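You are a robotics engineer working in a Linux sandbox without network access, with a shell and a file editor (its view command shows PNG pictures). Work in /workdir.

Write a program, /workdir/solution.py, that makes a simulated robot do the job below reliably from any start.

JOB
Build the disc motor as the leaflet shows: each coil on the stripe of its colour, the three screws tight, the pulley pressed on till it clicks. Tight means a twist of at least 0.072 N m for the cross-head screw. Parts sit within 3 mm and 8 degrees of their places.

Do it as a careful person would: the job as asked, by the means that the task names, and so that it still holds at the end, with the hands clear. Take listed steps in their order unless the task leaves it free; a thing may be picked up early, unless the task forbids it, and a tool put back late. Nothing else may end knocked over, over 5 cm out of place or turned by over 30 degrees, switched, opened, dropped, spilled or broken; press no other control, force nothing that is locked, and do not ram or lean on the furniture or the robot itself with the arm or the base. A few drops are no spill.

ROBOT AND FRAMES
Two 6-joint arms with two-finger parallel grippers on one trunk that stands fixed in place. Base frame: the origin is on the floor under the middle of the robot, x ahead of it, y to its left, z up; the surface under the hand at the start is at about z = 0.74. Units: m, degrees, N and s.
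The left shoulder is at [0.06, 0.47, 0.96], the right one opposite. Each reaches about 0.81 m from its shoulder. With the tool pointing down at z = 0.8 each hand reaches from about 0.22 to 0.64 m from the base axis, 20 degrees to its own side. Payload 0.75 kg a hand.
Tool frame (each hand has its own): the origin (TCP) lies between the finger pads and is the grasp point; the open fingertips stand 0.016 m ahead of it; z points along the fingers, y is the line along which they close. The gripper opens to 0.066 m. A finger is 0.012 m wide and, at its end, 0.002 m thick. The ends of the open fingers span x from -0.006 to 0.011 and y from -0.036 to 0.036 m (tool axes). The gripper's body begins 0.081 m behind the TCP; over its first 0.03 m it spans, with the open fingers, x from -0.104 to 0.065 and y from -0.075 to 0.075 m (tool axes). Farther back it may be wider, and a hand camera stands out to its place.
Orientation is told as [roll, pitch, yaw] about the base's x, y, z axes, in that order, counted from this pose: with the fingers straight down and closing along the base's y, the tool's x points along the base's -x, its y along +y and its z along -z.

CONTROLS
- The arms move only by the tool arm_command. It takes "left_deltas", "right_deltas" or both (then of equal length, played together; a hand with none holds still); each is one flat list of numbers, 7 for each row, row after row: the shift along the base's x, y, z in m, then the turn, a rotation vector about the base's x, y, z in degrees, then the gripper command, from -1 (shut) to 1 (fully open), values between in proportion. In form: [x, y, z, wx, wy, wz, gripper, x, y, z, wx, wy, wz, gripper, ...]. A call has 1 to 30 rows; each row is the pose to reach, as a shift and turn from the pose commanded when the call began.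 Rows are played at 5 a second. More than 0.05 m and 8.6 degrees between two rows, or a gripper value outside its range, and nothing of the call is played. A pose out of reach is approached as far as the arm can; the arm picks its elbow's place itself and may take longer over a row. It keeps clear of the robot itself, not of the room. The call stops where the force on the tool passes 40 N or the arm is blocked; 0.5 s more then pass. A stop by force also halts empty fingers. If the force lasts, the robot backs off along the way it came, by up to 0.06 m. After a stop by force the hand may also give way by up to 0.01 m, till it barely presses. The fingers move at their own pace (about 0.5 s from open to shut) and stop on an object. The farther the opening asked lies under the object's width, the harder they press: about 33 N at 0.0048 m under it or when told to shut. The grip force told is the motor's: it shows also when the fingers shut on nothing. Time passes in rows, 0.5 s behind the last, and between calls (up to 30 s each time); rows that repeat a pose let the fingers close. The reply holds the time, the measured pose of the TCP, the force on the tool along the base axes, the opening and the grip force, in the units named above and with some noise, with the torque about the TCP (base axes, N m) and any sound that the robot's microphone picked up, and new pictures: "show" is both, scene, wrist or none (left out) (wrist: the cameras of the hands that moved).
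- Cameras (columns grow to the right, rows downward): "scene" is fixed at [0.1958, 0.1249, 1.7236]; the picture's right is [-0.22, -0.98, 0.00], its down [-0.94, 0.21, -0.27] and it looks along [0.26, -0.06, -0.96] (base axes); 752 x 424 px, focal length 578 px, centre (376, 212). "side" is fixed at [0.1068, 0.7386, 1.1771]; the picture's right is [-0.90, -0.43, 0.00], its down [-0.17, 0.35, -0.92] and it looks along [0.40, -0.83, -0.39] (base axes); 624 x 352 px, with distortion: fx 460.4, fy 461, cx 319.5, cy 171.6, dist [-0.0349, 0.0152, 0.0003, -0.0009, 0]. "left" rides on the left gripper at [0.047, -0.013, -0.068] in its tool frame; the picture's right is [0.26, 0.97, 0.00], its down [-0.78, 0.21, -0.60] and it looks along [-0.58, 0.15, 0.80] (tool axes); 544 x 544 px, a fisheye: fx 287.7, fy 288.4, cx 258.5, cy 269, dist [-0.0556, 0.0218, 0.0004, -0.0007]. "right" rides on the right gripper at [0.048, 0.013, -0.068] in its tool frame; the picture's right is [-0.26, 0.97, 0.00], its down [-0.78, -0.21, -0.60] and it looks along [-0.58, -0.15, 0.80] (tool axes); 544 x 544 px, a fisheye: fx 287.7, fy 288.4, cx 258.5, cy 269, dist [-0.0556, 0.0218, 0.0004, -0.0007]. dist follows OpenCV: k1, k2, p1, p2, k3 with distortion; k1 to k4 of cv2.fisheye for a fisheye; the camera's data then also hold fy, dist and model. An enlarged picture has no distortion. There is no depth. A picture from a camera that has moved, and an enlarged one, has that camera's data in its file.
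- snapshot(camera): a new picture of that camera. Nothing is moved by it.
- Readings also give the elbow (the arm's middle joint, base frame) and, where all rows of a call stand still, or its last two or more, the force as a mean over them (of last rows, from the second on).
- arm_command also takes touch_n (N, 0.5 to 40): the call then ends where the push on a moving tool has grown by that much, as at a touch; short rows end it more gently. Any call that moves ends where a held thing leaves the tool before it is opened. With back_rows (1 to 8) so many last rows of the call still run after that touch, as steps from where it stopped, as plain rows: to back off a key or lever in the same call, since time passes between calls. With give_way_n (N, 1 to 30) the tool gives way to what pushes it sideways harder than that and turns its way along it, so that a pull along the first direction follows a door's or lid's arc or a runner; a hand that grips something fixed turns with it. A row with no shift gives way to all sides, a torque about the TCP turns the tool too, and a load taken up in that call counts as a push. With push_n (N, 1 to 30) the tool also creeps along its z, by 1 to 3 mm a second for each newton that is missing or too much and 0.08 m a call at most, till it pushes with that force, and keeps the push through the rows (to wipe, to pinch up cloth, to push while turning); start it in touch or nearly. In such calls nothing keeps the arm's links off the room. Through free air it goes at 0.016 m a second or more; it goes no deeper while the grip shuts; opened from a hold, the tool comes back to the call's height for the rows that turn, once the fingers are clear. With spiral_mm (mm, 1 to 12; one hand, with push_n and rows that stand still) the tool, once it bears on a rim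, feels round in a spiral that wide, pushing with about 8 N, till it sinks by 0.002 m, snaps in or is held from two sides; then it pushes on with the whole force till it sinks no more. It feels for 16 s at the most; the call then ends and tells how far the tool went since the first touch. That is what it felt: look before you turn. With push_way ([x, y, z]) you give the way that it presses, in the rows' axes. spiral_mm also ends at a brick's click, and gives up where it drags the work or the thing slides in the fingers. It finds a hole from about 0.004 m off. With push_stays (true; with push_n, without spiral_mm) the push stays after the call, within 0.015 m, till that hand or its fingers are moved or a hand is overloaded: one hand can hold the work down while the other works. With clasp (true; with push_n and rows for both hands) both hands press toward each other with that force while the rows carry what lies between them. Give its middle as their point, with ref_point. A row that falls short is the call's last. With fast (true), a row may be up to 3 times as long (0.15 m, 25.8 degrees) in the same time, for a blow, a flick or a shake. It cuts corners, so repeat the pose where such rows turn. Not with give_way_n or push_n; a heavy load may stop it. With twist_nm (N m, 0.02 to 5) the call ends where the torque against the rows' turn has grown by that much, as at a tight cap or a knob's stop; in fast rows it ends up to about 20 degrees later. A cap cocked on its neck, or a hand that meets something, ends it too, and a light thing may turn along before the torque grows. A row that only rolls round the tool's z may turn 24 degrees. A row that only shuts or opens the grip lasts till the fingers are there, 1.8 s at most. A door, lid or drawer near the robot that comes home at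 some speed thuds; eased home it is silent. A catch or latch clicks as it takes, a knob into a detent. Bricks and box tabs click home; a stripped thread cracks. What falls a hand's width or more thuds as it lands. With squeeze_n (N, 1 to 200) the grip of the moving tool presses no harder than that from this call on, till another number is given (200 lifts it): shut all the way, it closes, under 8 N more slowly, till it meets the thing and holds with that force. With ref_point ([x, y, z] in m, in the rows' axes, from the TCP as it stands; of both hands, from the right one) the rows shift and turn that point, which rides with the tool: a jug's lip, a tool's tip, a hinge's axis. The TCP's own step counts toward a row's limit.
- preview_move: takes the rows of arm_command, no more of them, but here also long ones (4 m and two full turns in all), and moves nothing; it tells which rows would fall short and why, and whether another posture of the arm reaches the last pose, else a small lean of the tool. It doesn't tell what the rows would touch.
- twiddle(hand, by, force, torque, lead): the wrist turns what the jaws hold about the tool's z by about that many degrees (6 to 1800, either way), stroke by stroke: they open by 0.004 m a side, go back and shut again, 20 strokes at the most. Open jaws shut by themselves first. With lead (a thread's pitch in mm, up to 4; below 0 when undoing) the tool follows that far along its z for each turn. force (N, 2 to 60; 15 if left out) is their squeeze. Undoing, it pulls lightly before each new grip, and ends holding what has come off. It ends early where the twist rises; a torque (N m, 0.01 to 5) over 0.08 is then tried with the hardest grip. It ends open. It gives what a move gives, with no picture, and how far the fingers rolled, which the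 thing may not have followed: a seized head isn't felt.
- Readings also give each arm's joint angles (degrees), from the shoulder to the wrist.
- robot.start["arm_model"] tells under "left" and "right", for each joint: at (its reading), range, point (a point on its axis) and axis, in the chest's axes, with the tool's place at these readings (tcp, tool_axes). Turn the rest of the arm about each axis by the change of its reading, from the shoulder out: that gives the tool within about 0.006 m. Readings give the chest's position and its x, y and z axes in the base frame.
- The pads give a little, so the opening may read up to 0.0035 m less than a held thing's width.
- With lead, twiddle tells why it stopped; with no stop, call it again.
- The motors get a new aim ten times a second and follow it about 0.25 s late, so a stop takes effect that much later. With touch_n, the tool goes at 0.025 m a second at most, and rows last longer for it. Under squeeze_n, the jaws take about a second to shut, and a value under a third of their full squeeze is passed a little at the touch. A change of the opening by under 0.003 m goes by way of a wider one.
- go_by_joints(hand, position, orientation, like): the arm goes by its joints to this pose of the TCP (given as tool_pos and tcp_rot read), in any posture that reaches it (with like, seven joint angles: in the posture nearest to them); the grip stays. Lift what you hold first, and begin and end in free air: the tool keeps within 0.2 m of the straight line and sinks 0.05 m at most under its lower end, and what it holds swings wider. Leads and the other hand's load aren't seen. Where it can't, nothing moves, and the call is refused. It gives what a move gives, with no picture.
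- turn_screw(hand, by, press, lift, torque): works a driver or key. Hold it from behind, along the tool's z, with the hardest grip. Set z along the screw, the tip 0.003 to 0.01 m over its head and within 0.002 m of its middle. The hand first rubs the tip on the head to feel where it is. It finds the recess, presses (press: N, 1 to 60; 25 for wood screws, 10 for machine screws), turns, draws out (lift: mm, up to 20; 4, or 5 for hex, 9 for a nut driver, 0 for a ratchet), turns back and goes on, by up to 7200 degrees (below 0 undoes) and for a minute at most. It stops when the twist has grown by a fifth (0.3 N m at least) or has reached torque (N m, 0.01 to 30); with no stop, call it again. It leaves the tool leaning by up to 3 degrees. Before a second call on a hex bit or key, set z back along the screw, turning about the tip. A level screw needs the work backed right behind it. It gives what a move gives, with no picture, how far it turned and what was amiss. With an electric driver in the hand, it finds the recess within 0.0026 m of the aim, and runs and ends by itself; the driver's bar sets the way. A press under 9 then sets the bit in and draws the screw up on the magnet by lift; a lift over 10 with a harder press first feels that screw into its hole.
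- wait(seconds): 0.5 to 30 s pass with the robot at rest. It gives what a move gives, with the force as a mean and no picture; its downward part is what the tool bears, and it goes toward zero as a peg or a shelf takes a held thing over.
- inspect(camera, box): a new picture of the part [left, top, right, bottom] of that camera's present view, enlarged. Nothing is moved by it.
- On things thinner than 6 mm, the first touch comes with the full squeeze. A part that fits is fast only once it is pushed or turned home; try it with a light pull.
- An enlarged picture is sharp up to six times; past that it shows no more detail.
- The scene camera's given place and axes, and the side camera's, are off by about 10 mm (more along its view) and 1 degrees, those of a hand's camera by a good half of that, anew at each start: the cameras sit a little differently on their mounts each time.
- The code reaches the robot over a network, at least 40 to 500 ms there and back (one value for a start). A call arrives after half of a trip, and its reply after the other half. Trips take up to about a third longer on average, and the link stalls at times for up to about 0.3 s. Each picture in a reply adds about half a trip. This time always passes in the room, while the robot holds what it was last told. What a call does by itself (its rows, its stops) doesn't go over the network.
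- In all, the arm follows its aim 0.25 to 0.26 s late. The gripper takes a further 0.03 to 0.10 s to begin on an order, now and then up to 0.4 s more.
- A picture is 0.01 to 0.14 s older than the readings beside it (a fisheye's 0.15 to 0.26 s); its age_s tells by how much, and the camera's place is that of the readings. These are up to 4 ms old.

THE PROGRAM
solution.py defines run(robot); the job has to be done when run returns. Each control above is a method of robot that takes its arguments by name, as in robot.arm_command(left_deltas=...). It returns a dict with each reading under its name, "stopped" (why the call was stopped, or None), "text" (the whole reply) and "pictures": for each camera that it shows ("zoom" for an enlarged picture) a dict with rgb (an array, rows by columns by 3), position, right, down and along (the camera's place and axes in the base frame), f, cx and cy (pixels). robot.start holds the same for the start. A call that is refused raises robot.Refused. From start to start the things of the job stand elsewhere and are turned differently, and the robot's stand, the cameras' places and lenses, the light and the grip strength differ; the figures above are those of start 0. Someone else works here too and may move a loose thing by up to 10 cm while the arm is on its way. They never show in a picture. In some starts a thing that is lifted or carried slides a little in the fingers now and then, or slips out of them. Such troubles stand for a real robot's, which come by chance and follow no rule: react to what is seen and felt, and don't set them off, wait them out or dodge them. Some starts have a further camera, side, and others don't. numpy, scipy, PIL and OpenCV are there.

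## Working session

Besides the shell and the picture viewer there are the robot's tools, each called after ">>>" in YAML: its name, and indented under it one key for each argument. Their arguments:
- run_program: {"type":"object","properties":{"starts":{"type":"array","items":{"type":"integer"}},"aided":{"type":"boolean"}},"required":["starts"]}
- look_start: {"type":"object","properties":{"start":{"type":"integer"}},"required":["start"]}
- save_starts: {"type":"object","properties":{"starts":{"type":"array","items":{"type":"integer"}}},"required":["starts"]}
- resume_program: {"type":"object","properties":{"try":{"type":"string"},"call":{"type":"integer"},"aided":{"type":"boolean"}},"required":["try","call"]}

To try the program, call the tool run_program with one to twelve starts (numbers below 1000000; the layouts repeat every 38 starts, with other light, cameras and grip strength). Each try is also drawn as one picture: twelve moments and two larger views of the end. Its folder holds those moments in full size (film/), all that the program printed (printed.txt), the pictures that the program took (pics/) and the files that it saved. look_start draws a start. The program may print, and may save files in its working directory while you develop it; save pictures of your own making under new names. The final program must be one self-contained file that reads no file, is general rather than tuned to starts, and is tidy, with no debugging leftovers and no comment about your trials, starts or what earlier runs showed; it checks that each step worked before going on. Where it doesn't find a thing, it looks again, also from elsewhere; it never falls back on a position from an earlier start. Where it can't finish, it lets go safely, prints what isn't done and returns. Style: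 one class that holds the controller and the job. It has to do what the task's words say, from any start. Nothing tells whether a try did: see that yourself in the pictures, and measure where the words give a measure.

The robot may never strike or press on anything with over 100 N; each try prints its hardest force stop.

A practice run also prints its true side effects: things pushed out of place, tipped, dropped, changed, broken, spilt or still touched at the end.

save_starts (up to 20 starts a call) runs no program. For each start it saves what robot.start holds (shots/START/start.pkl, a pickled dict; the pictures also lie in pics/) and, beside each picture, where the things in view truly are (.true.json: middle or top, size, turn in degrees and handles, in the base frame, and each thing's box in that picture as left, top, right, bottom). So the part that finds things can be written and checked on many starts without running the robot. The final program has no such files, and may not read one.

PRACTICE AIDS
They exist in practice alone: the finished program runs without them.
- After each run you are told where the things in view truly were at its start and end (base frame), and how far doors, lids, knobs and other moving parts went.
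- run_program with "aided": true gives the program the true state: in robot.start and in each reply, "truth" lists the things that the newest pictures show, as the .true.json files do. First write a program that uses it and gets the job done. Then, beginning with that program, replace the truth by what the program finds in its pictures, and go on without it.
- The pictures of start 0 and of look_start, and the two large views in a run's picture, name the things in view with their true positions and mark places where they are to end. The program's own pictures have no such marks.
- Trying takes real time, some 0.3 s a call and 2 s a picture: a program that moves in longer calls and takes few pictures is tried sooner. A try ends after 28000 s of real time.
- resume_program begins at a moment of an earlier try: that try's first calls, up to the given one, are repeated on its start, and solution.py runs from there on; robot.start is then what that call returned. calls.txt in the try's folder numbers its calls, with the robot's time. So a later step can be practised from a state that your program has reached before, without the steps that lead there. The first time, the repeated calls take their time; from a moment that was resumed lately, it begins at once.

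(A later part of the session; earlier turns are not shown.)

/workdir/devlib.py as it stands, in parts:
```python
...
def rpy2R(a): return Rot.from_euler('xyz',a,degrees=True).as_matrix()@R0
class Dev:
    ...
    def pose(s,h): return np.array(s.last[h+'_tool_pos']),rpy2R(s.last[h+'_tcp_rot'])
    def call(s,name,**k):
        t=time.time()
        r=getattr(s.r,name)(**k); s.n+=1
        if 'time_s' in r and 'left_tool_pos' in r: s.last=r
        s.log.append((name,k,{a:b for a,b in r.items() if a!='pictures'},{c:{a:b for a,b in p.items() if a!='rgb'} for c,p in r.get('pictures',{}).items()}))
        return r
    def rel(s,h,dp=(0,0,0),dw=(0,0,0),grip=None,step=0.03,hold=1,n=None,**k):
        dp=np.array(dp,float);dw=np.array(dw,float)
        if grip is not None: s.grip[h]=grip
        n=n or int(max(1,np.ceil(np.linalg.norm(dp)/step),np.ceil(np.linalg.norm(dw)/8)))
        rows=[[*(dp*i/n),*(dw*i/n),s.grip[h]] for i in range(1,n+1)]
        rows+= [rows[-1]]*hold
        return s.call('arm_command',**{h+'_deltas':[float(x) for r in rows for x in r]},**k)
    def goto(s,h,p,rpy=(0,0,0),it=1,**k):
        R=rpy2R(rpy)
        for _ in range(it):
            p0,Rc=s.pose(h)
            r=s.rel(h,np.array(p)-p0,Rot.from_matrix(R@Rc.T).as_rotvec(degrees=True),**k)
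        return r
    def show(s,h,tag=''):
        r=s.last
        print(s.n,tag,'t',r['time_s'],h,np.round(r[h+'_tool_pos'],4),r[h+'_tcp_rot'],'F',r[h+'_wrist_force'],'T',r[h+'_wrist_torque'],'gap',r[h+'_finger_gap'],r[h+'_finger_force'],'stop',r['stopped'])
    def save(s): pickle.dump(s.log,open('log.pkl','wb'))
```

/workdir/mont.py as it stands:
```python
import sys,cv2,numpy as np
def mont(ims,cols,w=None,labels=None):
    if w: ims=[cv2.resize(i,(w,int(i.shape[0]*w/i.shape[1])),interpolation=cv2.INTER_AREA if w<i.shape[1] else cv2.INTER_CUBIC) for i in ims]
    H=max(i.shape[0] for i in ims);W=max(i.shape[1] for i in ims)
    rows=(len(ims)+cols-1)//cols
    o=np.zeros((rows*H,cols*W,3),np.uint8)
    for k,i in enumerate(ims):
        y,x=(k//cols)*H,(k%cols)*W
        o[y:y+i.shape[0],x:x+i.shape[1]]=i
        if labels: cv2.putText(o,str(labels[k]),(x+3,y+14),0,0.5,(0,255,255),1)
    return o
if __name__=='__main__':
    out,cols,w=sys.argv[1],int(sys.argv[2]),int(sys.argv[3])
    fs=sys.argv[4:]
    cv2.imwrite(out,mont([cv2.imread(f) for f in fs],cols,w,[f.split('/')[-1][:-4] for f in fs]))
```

```bash
cd /workdir; ls runs; d=$(ls -d runs/* | tail -1); cat $d/printed.txt; ls $d $d/pics
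```

```text
002_start0
004_start0
1  t 1.7 left [0.3489 0.3314 0.9997] [0.3, 0.6, 0.1] F [9.9, -4.7, 1.5] T [0.21, 0.3, 0.01] gap 0.0661 0.1 stop None
2  t 4.6 right [ 0.3509 -0.3993  1.0023] [0.5, 0.6, -0.1] F [9.4, 2.4, 1.5] T [-0.13, 0.07, 0.02] gap 0.0662 0.0 stop None
time_s: 4.6
left_tool_pos: [0.3487, 0.3315, 0.9996]
left_tcp_rot: [0.2, 0.6, 0.1]
left_wrist_force: [7.0, -3.8, 1.0]
left_wrist_torque: [0.21, 0.17, 0.04]
left_finger_gap: 0.0661
left_finger_force: 0.1
left_joint angles: [25.6, -5.7, 0.0, 108.2, 0.1, 78.2, 25.6]
left_elbow: [0.0875, 0.4564, 1.2644]
right_tool_pos: [0.3509, -0.3993, 1.0023]
right_tcp_rot: [0.5, 0.6, -0.1]
right_wrist_force: [9.4, 2.4, 1.5]
right_wrist_torque: [-0.13, 0.07, 0.02]
right_finger_gap: 0.0662
right_finger_force: 0.0
right_joint angles: [13.2, -9.7, 0.0, 112.0, 0.7, 78.3, 13.1]
right_elbow: [0.0672, -0.4678, 1.2667]
right joints allow a turn about the tool's z of: [160.0, -180.0]
chest position: [0.0001, -0.0001, 0.96]
chest axes: [[1.0, 0.0, 0.0], [0.0, 1.0, 0.0], [0.0, 0.0, 1.0]]
7 (0.47, -0.07, 0.9) t 8.5 right [ 0.4664 -0.0723  0.8983] [-0.2, -0.2, 0.2] F [-15.2, -14.9, -2.2] T [0.26, -0.17, -0.01] gap 0.0662 0.1 stop None
8  t 9.5 right [ 0.4699 -0.0692  0.8995] [-0.2, -0.2, 0.2] F [-16.9, -15.8, -3.6] T [0.31, -0.18, 0.0] gap 0.0662 0.0 stop None
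snap 1.916121006011963
insp 1.5206549167633057
11 (0.47, -0.07, 0.83) t 11.1 right [ 0.4705 -0.0689  0.8327] [0.1, -0.5, -0.1] F [1.6, 1.3, 5.2] T [-0.33, 0.19, 0.04] gap 0.0662 0.1 stop None
12  t 12.1 right [ 0.4693 -0.0695  0.8299] [0.0, -0.2, -0.1] F [-0.8, -0.4, 3.8] T [-0.16, 0.01, 0.0] gap 0.0662 0.1 stop None
snap 1.7565181255340576
insp 1.5388264656066895
15 (0.47, -0.07, 0.85) t 13.3 right [ 0.4715 -0.07    0.8467] [1.1, 10.8, -0.1] F [-18.4, -17.1, 5.5] T [0.1, -0.28, -0.03] gap 0.0662 0.0 stop None
16  t 14.2 right [ 0.473  -0.0694  0.8675] [1.8, 9.8, 0.0] F [-8.3, -6.9, 0.5] T [0.17, -0.08, 0.0] gap 0.0662 0.2 stop stopped in row 2 (right hand): the force on the tool passed its limit at 40 N (the readings are from after the stop); the commanded pose is now the measured one
snap 1.8110806941986084
insp 1.5935642719268799
19 (0.47, -0.07, 0.83) t 17.6 right [ 0.468  -0.0726  0.8171] [3.0, 0.8, 89.9] F [19.5, 18.9, -3.2] T [-0.13, 0.26, 0.01] gap 0.0662 0.1 stop None
20  t 18.6 right [ 0.4707 -0.0697  0.8305] [0.2, 0.0, 90.4] F [18.5, 18.7, -3.0] T [-0.13, 0.31, -0.04] gap 0.0662 0.0 stop None
snap 2.147636890411377
insp 1.7019319534301758
24 (0.52, -0.26, 0.83) t 23.2 right [ 0.5169 -0.2558  0.839 ] [-3.1, 0.2, 0.2] F [15.2, 7.5, -3.5] T [-0.02, 0.24, -0.03] gap 0.0662 0.0 stop None
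25  t 24.1 right [ 0.5199 -0.261   0.8292] [-0.1, -0.1, -0.2] F [15.5, 6.7, -3.5] T [-0.2, 0.27, 0.01] gap 0.0662 0.1 stop None
snap 1.8577423095703125
insp 1.6516735553741455
29 (0.365, -0.29, 0.88) t 27.5 right [ 0.3699 -0.2883  0.8914] [0.2, -0.7, -0.2] F [10.1, 6.3, -1.7] T [-0.11, 0.34, -0.01] gap 0.0662 0.1 stop None
30  t 28.5 right [ 0.366  -0.2895  0.8843] [0.5, -0.6, 0.1] F [5.6, 2.7, 1.7] T [-0.24, 0.26, 0.05] gap 0.0662 0.0 stop None
snap 2.240525245666504
insp 1.571227788925171
33 (0.32, -0.211, 0.8) t 30.3 right [ 0.353  -0.2526  0.8571] [0.9, -3.4, -2.8] F [-2.3, -1.3, 6.5] T [-0.32, -0.23, -0.09] gap 0.0662 0.1 stop stopped in row 5 (right hand): the force on the tool passed its limit at 60 N (the readings are from after the stop); the commanded pose is now the measured one
34  t 31.4 right [ 0.3548 -0.2522  0.8569] [0.8, -3.6, -4.5] F [-0.9, -1.5, 5.2] T [-0.25, -0.2, -0.18] gap 0.0662 0.1 stop stopped in row 3 (right hand): the force on the tool passed its limit at 59 N (the readings are from after the stop); the commanded pose is now the measured one
snap 2.0142910480499268
insp 1.9326403141021729
37 (0.392, -0.222, 0.8) t 32.6 right [ 0.3591 -0.251   0.8571] [0.8, -3.1, -6.3] F [4.5, 3.9, 6.0] T [-0.48, 0.34, -0.16] gap 0.0662 0.0 stop stopped in row 3 (right hand): the force on the tool passed its limit at 45 N (the readings are from after the stop); the commanded pose is now the measured one
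38  t 33.6 right [ 0.362  -0.2497  0.8565] [0.4, -2.5, -7.2] F [5.4, 5.4, 5.3] T [-0.44, 0.34, -0.1] gap 0.0662 0.0 stop stopped in row 3 (right hand): the force on the tool passed its limit at 47 N (the readings are from after the stop); the commanded pose is now the measured one
snap 2.271099328994751
insp 1.7748029232025146
43 (0.415, 0.045, 0.81) t 40.6 left [0.4102 0.0497 0.8082] [0.3, 0.0, -0.2] F [-11.2, 12.7, 2.1] T [-0.35, -0.13, 0.0] gap 0.0661 0.0 stop None
44  t 41.6 left [0.4153 0.044  0.8104] [0.1, -0.2, -0.1] F [-11.7, 14.4, 1.1] T [-0.17, -0.34, -0.05] gap 0.0661 0.1 stop None
47 (0.507, 0.046, 0.81) t 43.2 left [0.4892 0.045  0.8089] [-0.2, -0.4, 0.5] F [1.8, -1.0, 2.4] T [0.17, 0.01, 0.03] gap 0.0661 0.1 stop None
48  t 44.0 left [0.4892 0.045  0.8087] [-0.2, -0.3, 0.4] F [-1.4, 2.3, 3.3] T [0.02, -0.17, 0.01] gap 0.0661 0.0 stop None
51 (0.492, 0.144, 0.81) t 45.8 left [0.4877 0.1476 0.7976] [0.7, 1.3, 0.1] F [13.2, -8.5, -3.6] T [0.27, 0.23, -0.04] gap 0.0661 0.1 stop None
52  t 46.8 left [0.4912 0.1447 0.8064] [0.1, 0.5, -0.1] F [0.3, 0.1, -6.6] T [-0.27, -0.21, 0.04] gap 0.0661 0.0 stop None
55 (0.506, 0.229, 0.8) t 48.4 left [0.5076 0.2266 0.8045] [-0.4, -0.2, -0.1] F [15.0, -7.8, -4.4] T [0.03, 0.34, 0.06] gap 0.0661 0.0 stop None
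56  t 49.4 left [0.5046 0.2277 0.8011] [-0.3, 0.0, -0.1] F [15.8, -9.0, -4.4] T [0.15, 0.34, 0.02] gap 0.0661 0.0 stop None
60 (0.376, 0.202, 0.87) t 52.8 left [0.3806 0.2004 0.8772] [0.1, -0.9, 0.0] F [11.6, -8.5, -2.4] T [0.15, 0.34, 0.03] gap 0.0661 0.1 stop None
61  t 53.7 left [0.3759 0.2022 0.8726] [0.1, -0.4, 0.1] F [8.9, -6.1, -2.0] T [0.28, 0.22, -0.04] gap 0.0661 0.1 stop None
real 96.2301766872406
runs/004_start0:
calls.txt
film
film.png
log.pkl
pics
printed.txt
solution.py

runs/004_start0/pics:
000_left.json
000_left.png
000_right.json
000_right.png
000_scene.json
000_scene.png
000_side.json
000_side.png
003_scene.json
003_scene.png
004_zoom.json
004_zoom.png
005_zoom.json
005_zoom.png
006_zoom.json
006_zoom.png
009_right.json
009_right.png
010_zoom.json
010_zoom.png
014_right.json
014_right.png
015_zoom.json
015_zoom.png
018_right.json
018_right.png
019_zoom.json
019_zoom.png
023_right.json
023_right.png
024_zoom.json
024_zoom.png
029_right.json
029_right.png
030_zoom.json
030_zoom.png
035_right.json
035_right.png
036_zoom.json
036_zoom.png
039_right.json
039_right.png
040_zoom.json
040_zoom.png
044_right.json
044_right.png
045_zoom.json
045_zoom.png
051_left.json
051_left.png
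052_zoom.json
052_zoom.png
055_left.json
055_left.png
056_zoom.json
056_zoom.png
060_left.json
060_left.png
061_zoom.json
061_zoom.png
064_left.json
064_left.png
065_zoom.json
065_zoom.png
070_left.json
070_left.png
071_zoom.json
071_zoom.png
```

```bash
cd /workdir; P=runs/004_start0/pics; python3 mont.py v/a.png 2 752 $P/00[3-6]*.png; python3 mont.py v/b.png 3 544 $P/009*.png $P/01[0458]*.png $P/019*.png $P/02[349]*.png; python3 mont.py v/c.png 3 544 $P/03[056]*.png $P/05[1256]*.png $P/06[01]*.png;  python3 mont.py v/d.png 2 544 $P/06[45]*.png $P/07*.png
```

```text
(no output)
```

View /workdir/v/a.png

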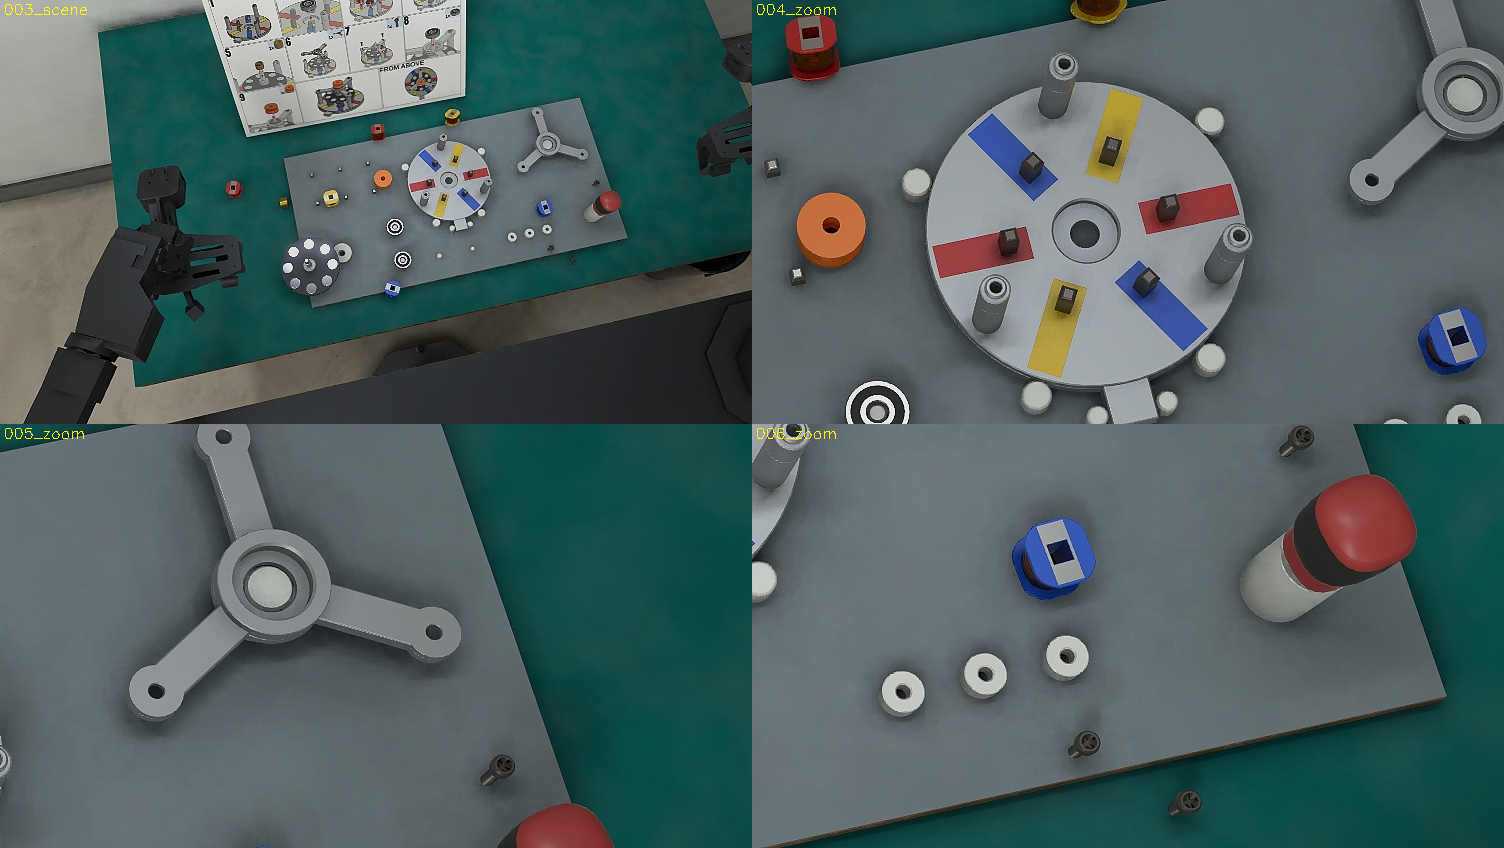

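View /workdir/v/b.png

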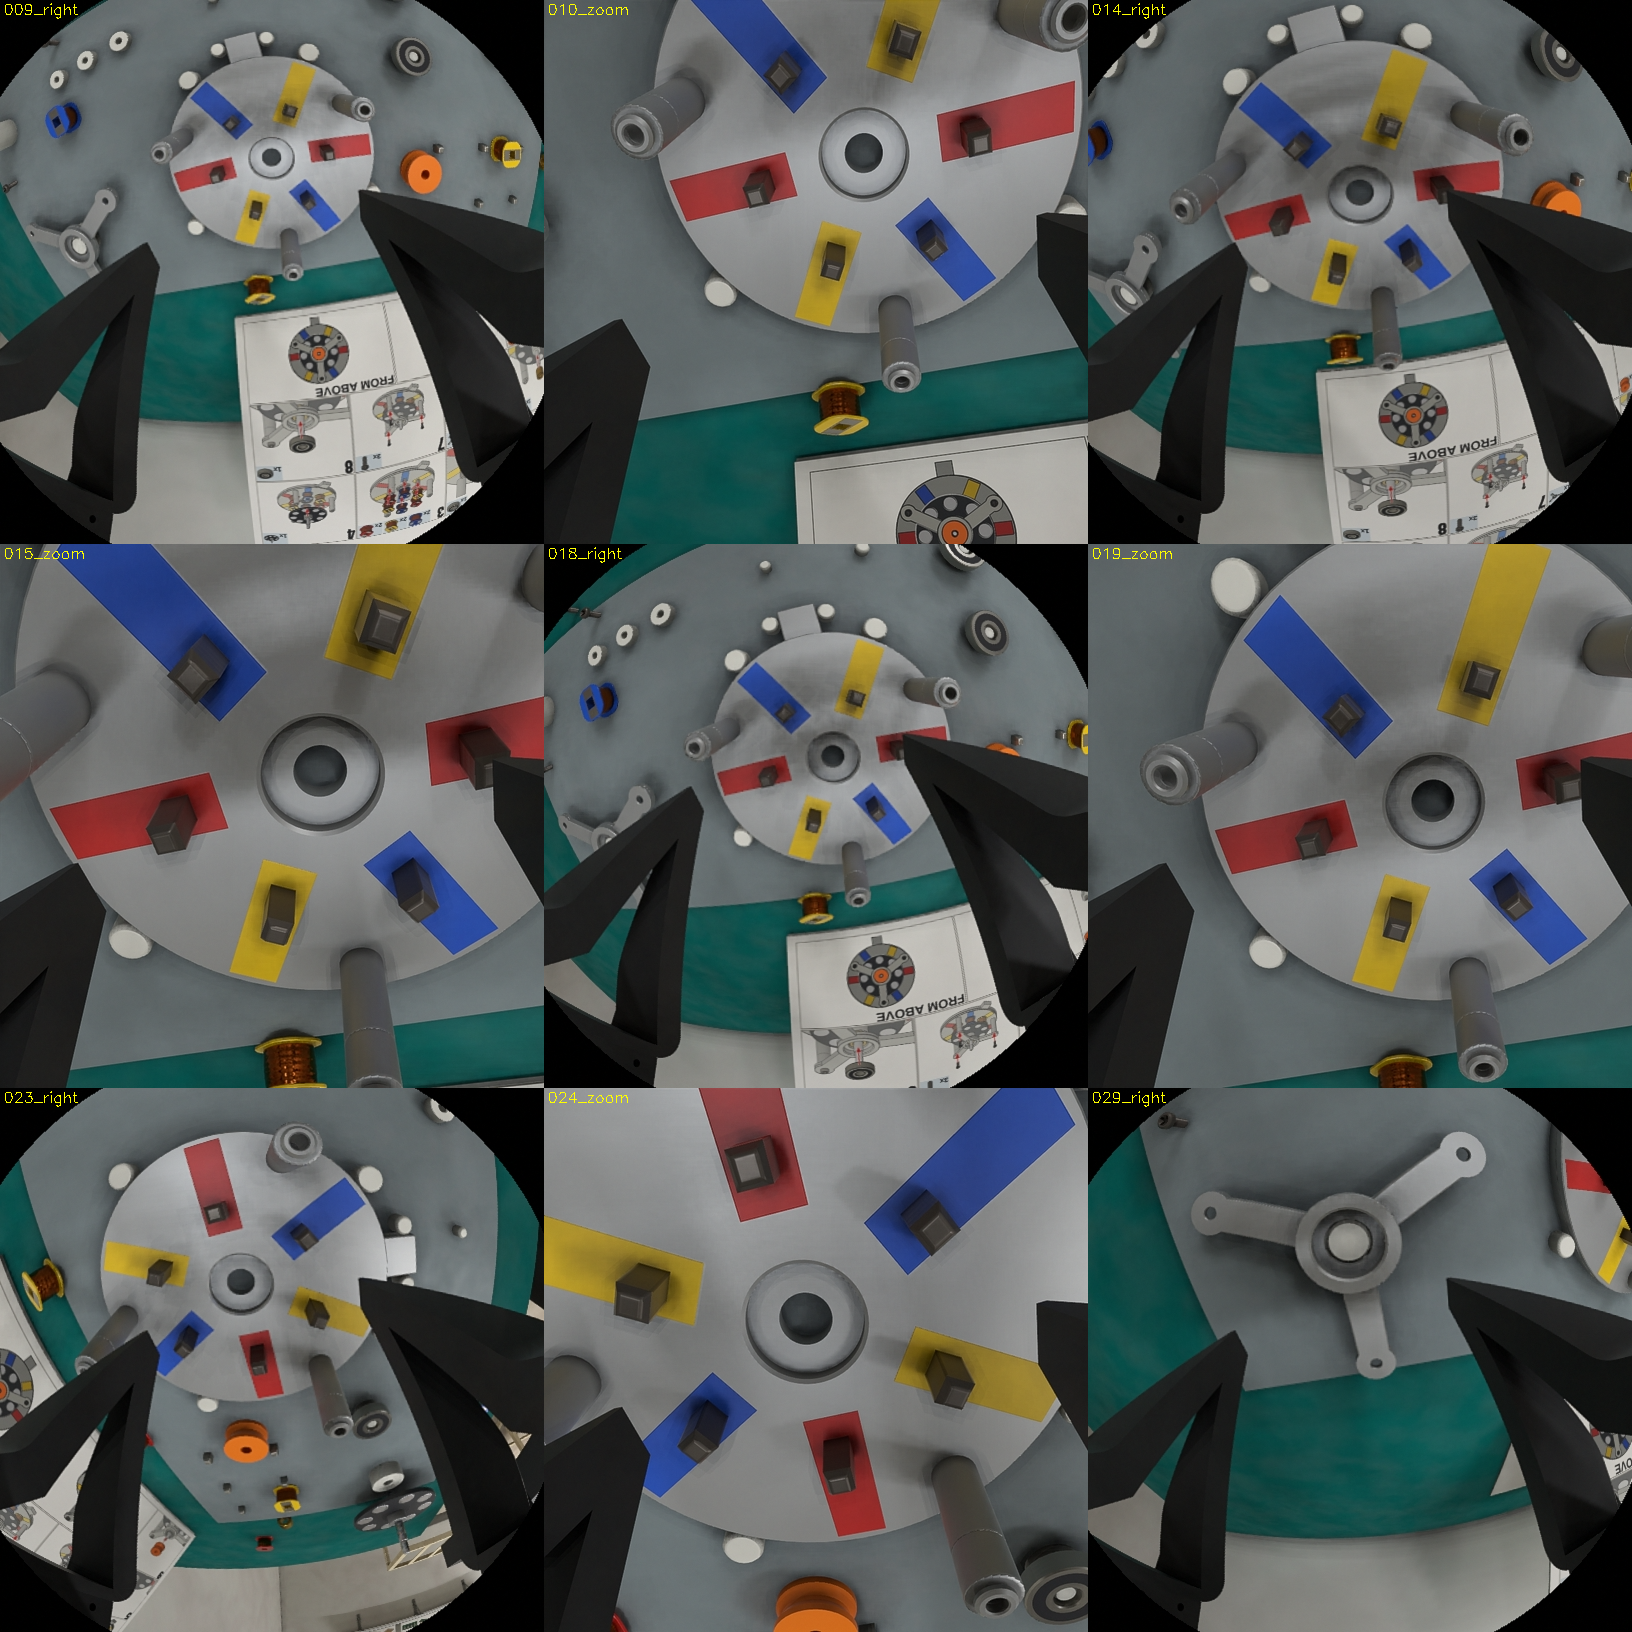

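View /workdir/v/c.png

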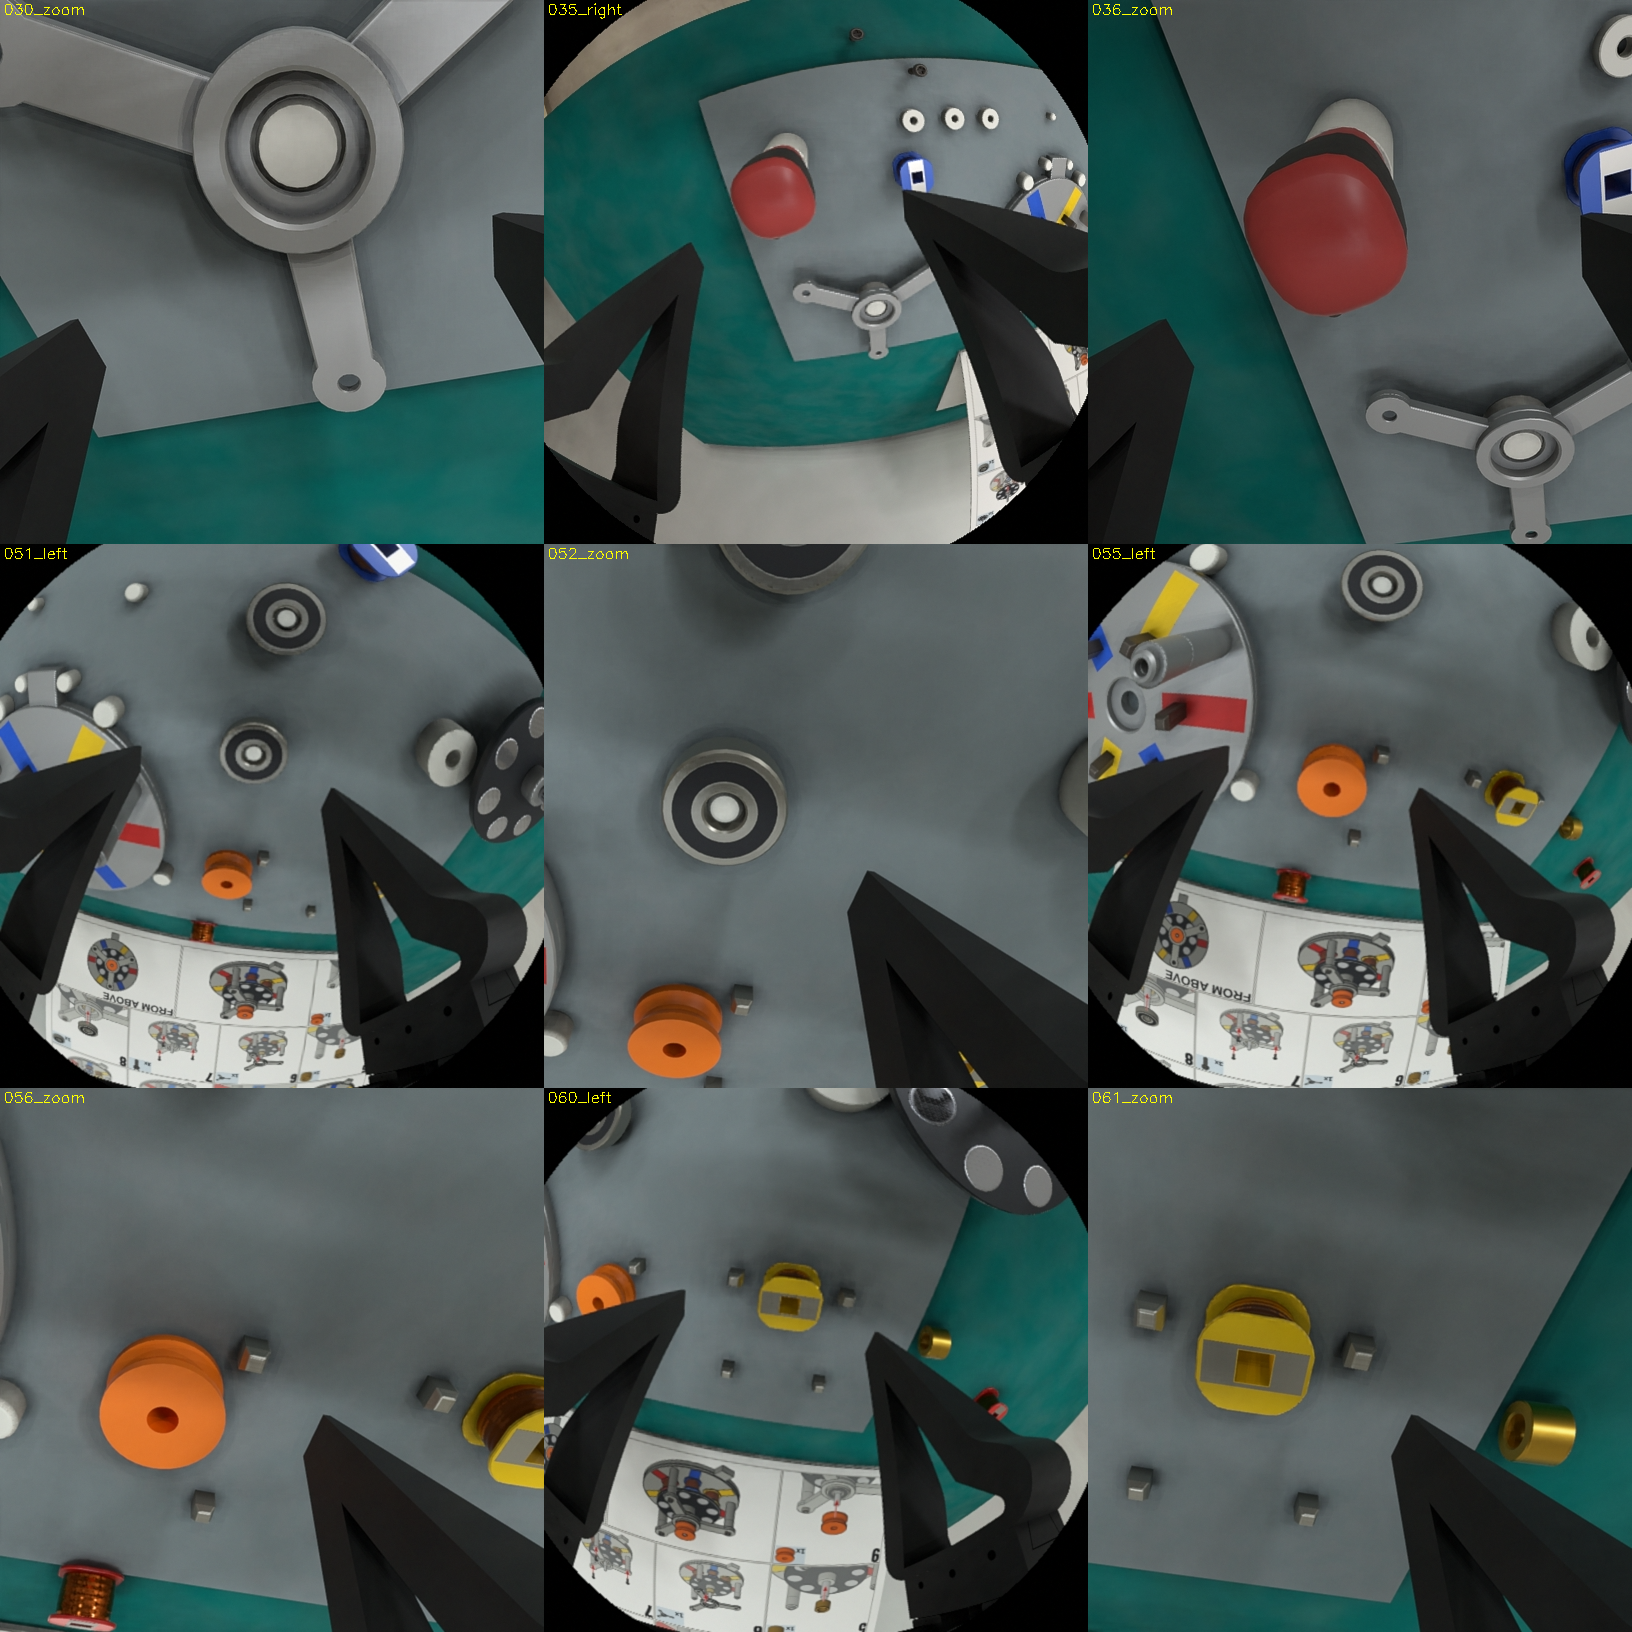

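View /workdir/v/d.png

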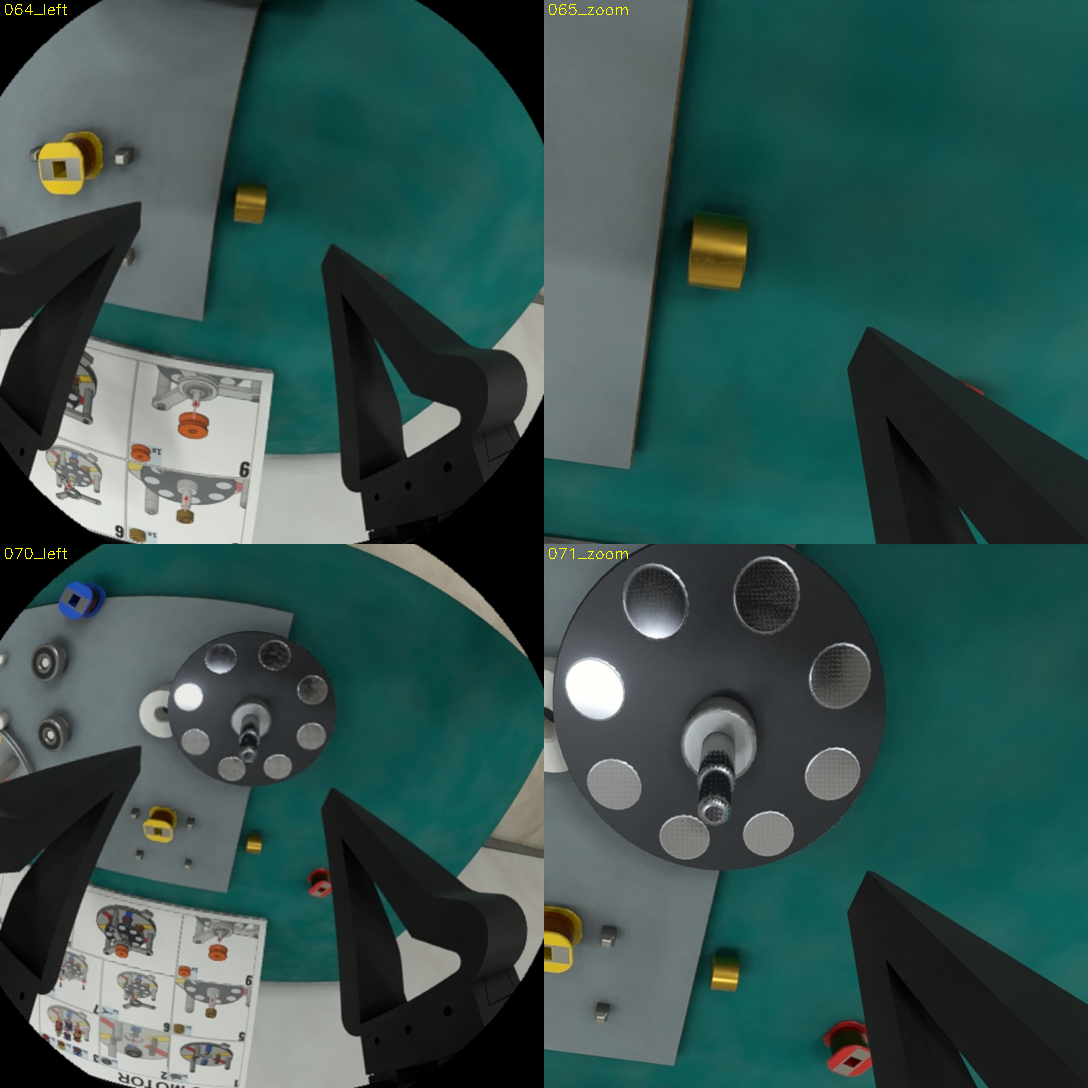

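```bash
cd /workdir; cat > t1.py <<'E'
import json,numpy as np,pickle
P='runs/004_start0/pics/'
def bp(n,u,v,z):
    c=json.load(open(P+n+'.json'))
    d=np.array(c['along'])+np.array(c['right'])*(u-c['cx'])/c['f']+np.array(c['down'])*(v-c['cy'])/c['f']
    o=np.array(c['position']); return o+d*(z-o[2])/d[2]
print(open(P+'004_zoom.json').read()); print(open(P+'015_zoom.json').read())
n='004_zoom'
C=bp(n,1086-752,231,.757);print(C)
def pol(u,v,z,n=n,C=C):
    p=bp(n,u,v,z)-C; return np.round([np.hypot(*p[:2])*1e3,np.degrees(np.arctan2(p[1],p[0])),p[0]*1e3,p[1]*1e3],1)
for name,u,v,z in [('rim',926,231,.757),('rim',1245,235,.757),('rim',1086,83,.757),('red',932,247,.757),('red',940,278,.757),('red',1027,226,.757),('red',1033,258,.757),('seat',1052,231,.757),('hole',1070,234,.752),('post',1063,65,.811),('post',1239,236,.811),('post',995,288,.811),('postb',1053,104,.757),('postb',1219,269,.757),('core',1009,237,.775),('core',1170,203,.775),('peg',916,183,.76),('peg',1210,120,.76),('peg',1211,358,.76),('peg',1036,396,.76),('peg',1097,416,.76),('peg',1168,401,.76),('bear',877,410,.766),('pul',831,226,.765)]:
    print(name,pol(u-752,v,z))
for s in range(0,26,3):
    d=pickle.load(open(f'shots/{s}/start.pkl','rb'))
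    print(s,d['chest position'],d['arm_model']['left']['point'][1],d['arm_model']['right']['point'][1],d['left_finger_gap'],{k:(v['f'],v.get('dist')) for k,v in d['pictures'].items()})
E
python3 t1.py
```

```text
{"position": [0.1958, 0.1249, 1.7236], "right": [-0.2156, -0.9765, 0.0], "down": [-0.94, 0.2075, -0.2708], "along": [0.2644, -0.0584, -0.9626], "f": 2226.3, "cx": 52.2, "cy": 354.6, "age_s": 0.092}
{"position": [0.422, -0.0573, 0.8977], "right": [0.2569, 0.9664, 0.0005], "down": [0.7739, -0.206, 0.5988], "along": [0.5788, -0.1535, -0.8008], "f": 526.8, "cx": 294.5, "cy": 370.5, "age_s": 0.245}
[ 0.49090815 -0.07251058  0.757     ]
rim [73.3 77.5 15.8 71.6]
rim [  72.8 -104.   -17.6  -70.6]
rim [ 73.  -14.4  70.7 -18.2]
red [71.1 83.8  7.7 70.7]
red [71.  96.1 -7.6 70.6]
red [27.1 72.4  8.2 25.8]
red [ 27.9 105.4  -7.4  26.9]
seat [15.6 77.5  3.4 15.2]
hole [ 6.8 75.4  1.7  6.5]
post [60.8  1.6 60.7  1.7]
post [  62.4 -121.9  -33.   -53. ]
post [ 64.7 120.8 -33.1  55.6]
postb [63.8 -0.5 63.8 -0.5]
postb [  62.7 -119.4  -30.8  -54.7]
core [38.2 91.2 -0.8 38.2]
core [ 36.7 -91.2  -0.7 -36.7]
peg [80.9 61.6 38.5 71.1]
peg [ 79.4 -60.3  39.3 -69. ]
peg [  81.5 -151.2  -71.4  -39.2]
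peg [ 82.9 149.7 -71.6  41.8]
peg [ 88.1 168.5 -86.4  17.5]
peg [  87.9 -170.   -86.5  -15.2]
bear [130.1 119.5 -64.  113.3]
pul [116.9  77.7  24.9 114.3]
0 [0.0001, -0.0001, 0.96] [0.06, 0.47, 0.0] [0.06, -0.47, 0.0] 0.0661 {'scene': (577.6, None), 'right': (287.7, array([-0.0556,  0.0218,  0.0004, -0.0007])), 'left': (287.7, array([-0.0556,  0.0218,  0.0004, -0.0007])), 'side': (460.4, array([-0.0349,  0.0152,  0.0003, -0.0009,  0.    ]))}
3 [-0.0, -0.0, 0.96] [0.06, 0.47, 0.0] [0.06, -0.47, 0.0] 0.0663 {'scene': (551.7, None), 'right': (287.7, array([-0.0556,  0.0218,  0.0004, -0.0007])), 'left': (287.7, array([-0.0556,  0.0218,  0.0004, -0.0007])), 'side': (460.4, array([-0.0349,  0.0152,  0.0003, -0.0009,  0.    ]))}
6 [0.0001, 0.0, 0.9601] [0.06, 0.47, 0.0] [0.06, -0.47, 0.0] 0.0659 {'scene': (478.3, None), 'right': (287.7, array([-0.0556,  0.0218,  0.0004, -0.0007])), 'left': (287.7, array([-0.0556,  0.0218,  0.0004, -0.0007])), 'side': (460.4, array([-0.0349,  0.0152,  0.0003, -0.0009,  0.    ]))}
9 [-0.0002, 0.0, 0.96] [0.06, 0.47, 0.0] [0.06, -0.47, 0.0] 0.0659 {'scene': (582.5, None), 'right': (287.7, array([-0.0556,  0.0218,  0.0004, -0.0007])), 'left': (287.7, array([-0.0556,  0.0218,  0.0004, -0.0007])), 'side': (460.4, array([-0.0349,  0.0152,  0.0003, -0.0009,  0.    ]))}
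12 [-0.0001, -0.0002, 0.96] [0.06, 0.47, 0.0] [0.06, -0.47, 0.0] 0.0663 {'scene': (578.1, None), 'right': (287.7, array([-0.0556,  0.0218,  0.0004, -0.0007])), 'left': (287.7, array([-0.0556,  0.0218,  0.0004, -0.0007])), 'side': (443.7, array([-0.0349,  0.0152,  0.0003, -0.0009,  0.    ]))}
15 [-0.0001, -0.0, 0.96] [0.06, 0.47, 0.0] [0.06, -0.47, 0.0] 0.0661 {'scene': (506.0, None), 'right': (287.7, array([-0.0556,  0.0218,  0.0004, -0.0007])), 'left': (287.7, array([-0.0556,  0.0218,  0.0004, -0.0007])), 'side': (460.4, array([-0.0349,  0.0152,  0.0003, -0.0009,  0.    ]))}
18 [0.0, 0.0002, 0.9598] [0.06, 0.47, 0.0] [0.06, -0.47, 0.0] 0.0657 {'scene': (529.3, None), 'right': (287.7, array([-0.0556,  0.0218,  0.0004, -0.0007])), 'left': (287.7, array([-0.0556,  0.0218,  0.0004, -0.0007])), 'side': (460.4, array([-0.0349,  0.0152,  0.0003, -0.0009,  0.    ]))}
21 [-0.0001, -0.0002, 0.96] [0.06, 0.47, 0.0] [0.06, -0.47, 0.0] 0.0658 {'scene': (423.4, None), 'right': (287.7, array([-0.0556,  0.0218,  0.0004, -0.0007])), 'left': (287.7, array([-0.0556,  0.0218,  0.0004, -0.0007])), 'side': (460.4, array([-0.0349,  0.0152,  0.0003, -0.0009,  0.    ]))}
24 [0.0001, -0.0002, 0.96] [0.06, 0.47, 0.0] [0.06, -0.47, 0.0] 0.0658 {'scene': (575.6, None), 'right': (287.7, array([-0.0556,  0.0218,  0.0004, -0.0007])), 'left': (287.7, array([-0.0556,  0.0218,  0.0004, -0.0007])), 'side': (460.4, array([-0.0349,  0.0152,  0.0003, -0.0009,  0.    ]))}
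```

```bash
cd /workdir; cat >> devlib.py <<'E'
def toolR(az,tilt,spin=0):
    a,t=np.radians([az,tilt])
    z=np.array([np.sin(t)*np.cos(a),np.sin(t)*np.sin(a),-np.cos(t)]);x=np.array([-np.cos(t)*np.cos(a),-np.cos(t)*np.sin(a),-np.sin(t)])
    return np.c_[x,np.cross(z,x),z]@Rot.from_euler('z',spin,degrees=True).as_matrix()
def gotoR(d,h,p,R,it=2,**k):
    for _ in range(it):
        p0,Rc=d.pose(h)
        r=d.rel(h,np.array(p)-p0,Rot.from_matrix(R@Rc.T).as_rotvec(degrees=True),**k)
    return r
CAM={'left':np.array([.047,-.013,-.068]),'right':np.array([.048,.013,-.068])}
def campix(d,h,X):
    s=d.r.start; c=s['pictures'][h]; Rs=rpy2R(s[h+'_tcp_rot'])
    Rc=Rs.T@np.c_[c['right'],c['down'],c['along']]
    p,R=d.pose(h)
    v=(R@Rc).T@(np.array(X)-p-R@CAM[h]); r=np.hypot(*v[:2]); th=np.arctan2(r,v[2]); k=c['dist']
    td=th*(1+k[0]*th**2+k[1]*th**4)
    return np.array([c['cx']+c['f']*td*v[0]/r,c['cy']+c['fy']*td*v[1]/r])
def zoom(d,h,X,half):
    u=np.clip(campix(d,h,X),half,544-half)
    return d.call('inspect',camera=h,box=[int(u[0]-half),int(u[1]-half),int(u[0]+half),int(u[1]+half)])
def look(d,h,X,off,az,tilt,spin=0,halves=(90,),safe=0.93):
    R=toolR(az,tilt,spin); v=R@CAM[h]; p=np.array(X)+off*v/np.linalg.norm(v)
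    if safe:
        q,Rq=d.pose(h)
        if q[2]<safe: gotoR(d,h,(q[0],q[1],safe),Rq,1)
        gotoR(d,h,(p[0],p[1],max(safe,p[2])),R,1)
    gotoR(d,h,p,R); d.show(h,str(np.round(p,3)))
    for k in halves:
        zoom(d,h,X,k) if k else d.call('snapshot',camera=h)
E
cat > e2.py <<'E'
def run(robot):
    d=Dev(robot)
    d.goto('left',(0.35,0.33,1.0))
    B=np.array([.48,-.07,.77])
    look(d,'right',B+(0,0,.02),0.12,40,20,halves=(0,110))
    look(d,'right',B+(0,0,.02),0.13,20,35,halves=(0,110))
    look(d,'right',B+(0,0,.02),0.13,65,35,halves=(110,))
    zoom(d,'right',B+(-.031,-.054,.035),50)
    zoom(d,'right',B+(0,0,-.01),50)
    look(d,'right',(.32,-.211,.76),0.05,70,20,halves=(0,55))
    look(d,'right',(.32,-.211,.76),0.04,120,0,halves=(55,))
    look(d,'right',(.392,-.222,.76),0.05,70,10,halves=(65,))
    look(d,'right',(.521,-.26,.77),0.13,35,30,halves=(110,))
    look(d,'right',(.521,-.26,.77),0.07,20,0,halves=(160,))
    # leaflet
    gotoR(d,'right',(.48,-.1,.97),toolR(20,10))
    gotoR(d,'right',(.58,-.06,.93),toolR(10,25))
    d.call('snapshot',camera='right')
    zoom(d,'right',(.70,-.01,.78),90)
    zoom(d,'right',(.78,-.0,.92),90)
    zoom(d,'right',(.76,0.05,.88),120)
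    gotoR(d,'right',(.40,-.15,.97),toolR(0,0))
    look(d,'left',(.376,.202,.79),0.13,-45,40,halves=(0,110))
    look(d,'left',(.376,.202,.82),0.04,-45,10,halves=(80,))
    look(d,'left',(.492,.144,.76),0.06,-10,35,halves=(65,))
    look(d,'left',(.55,.313,.75),0.05,-17,35,halves=(65,))
    look(d,'left',(.506,.229,.75),0.04,-70,20,halves=(55,))
    look(d,'left',(.507,.046,.757),0.06,-40,30,halves=(65,))
    look(d,'left',(.415,.045,.76),0.06,-60,30,halves=(65,))
    look(d,'left',(.415,.045,.76),0.03,-60,0,halves=(80,))
    # gripper views
    gotoR(d,'left',(.36,.1,.98),toolR(-60,0),1)
    gotoR(d,'left',(.36,.08,1.03),toolR(-80,55))
    gotoR(d,'right',(.38,-.12,.97),toolR(0,0))
    d.call('snapshot',camera='left')
    zoom(d,'left',(.38,-.12,1.03),120)
    gotoR(d,'right',(.38,-.12,.97),toolR(90,0))
    zoom(d,'left',(.38,-.12,1.03),120)
    zoom(d,'left',(.38,-.12,.98),60)
    for g in (0.5,0,-0.5,-1):
        d.rel('right',grip=g,hold=3); d.show('right')
        d.call('inspect',camera='right',box=[130,110,390,370])
    zoom(d,'left',(.38,-.12,1.03),120)
    zoom(d,'left',(.38,-.12,.98),60)
    d.call('snapshot',camera='side')
    d.save()
E
cat devlib.py e2.py > solution.py
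```

```text
(no output)
```

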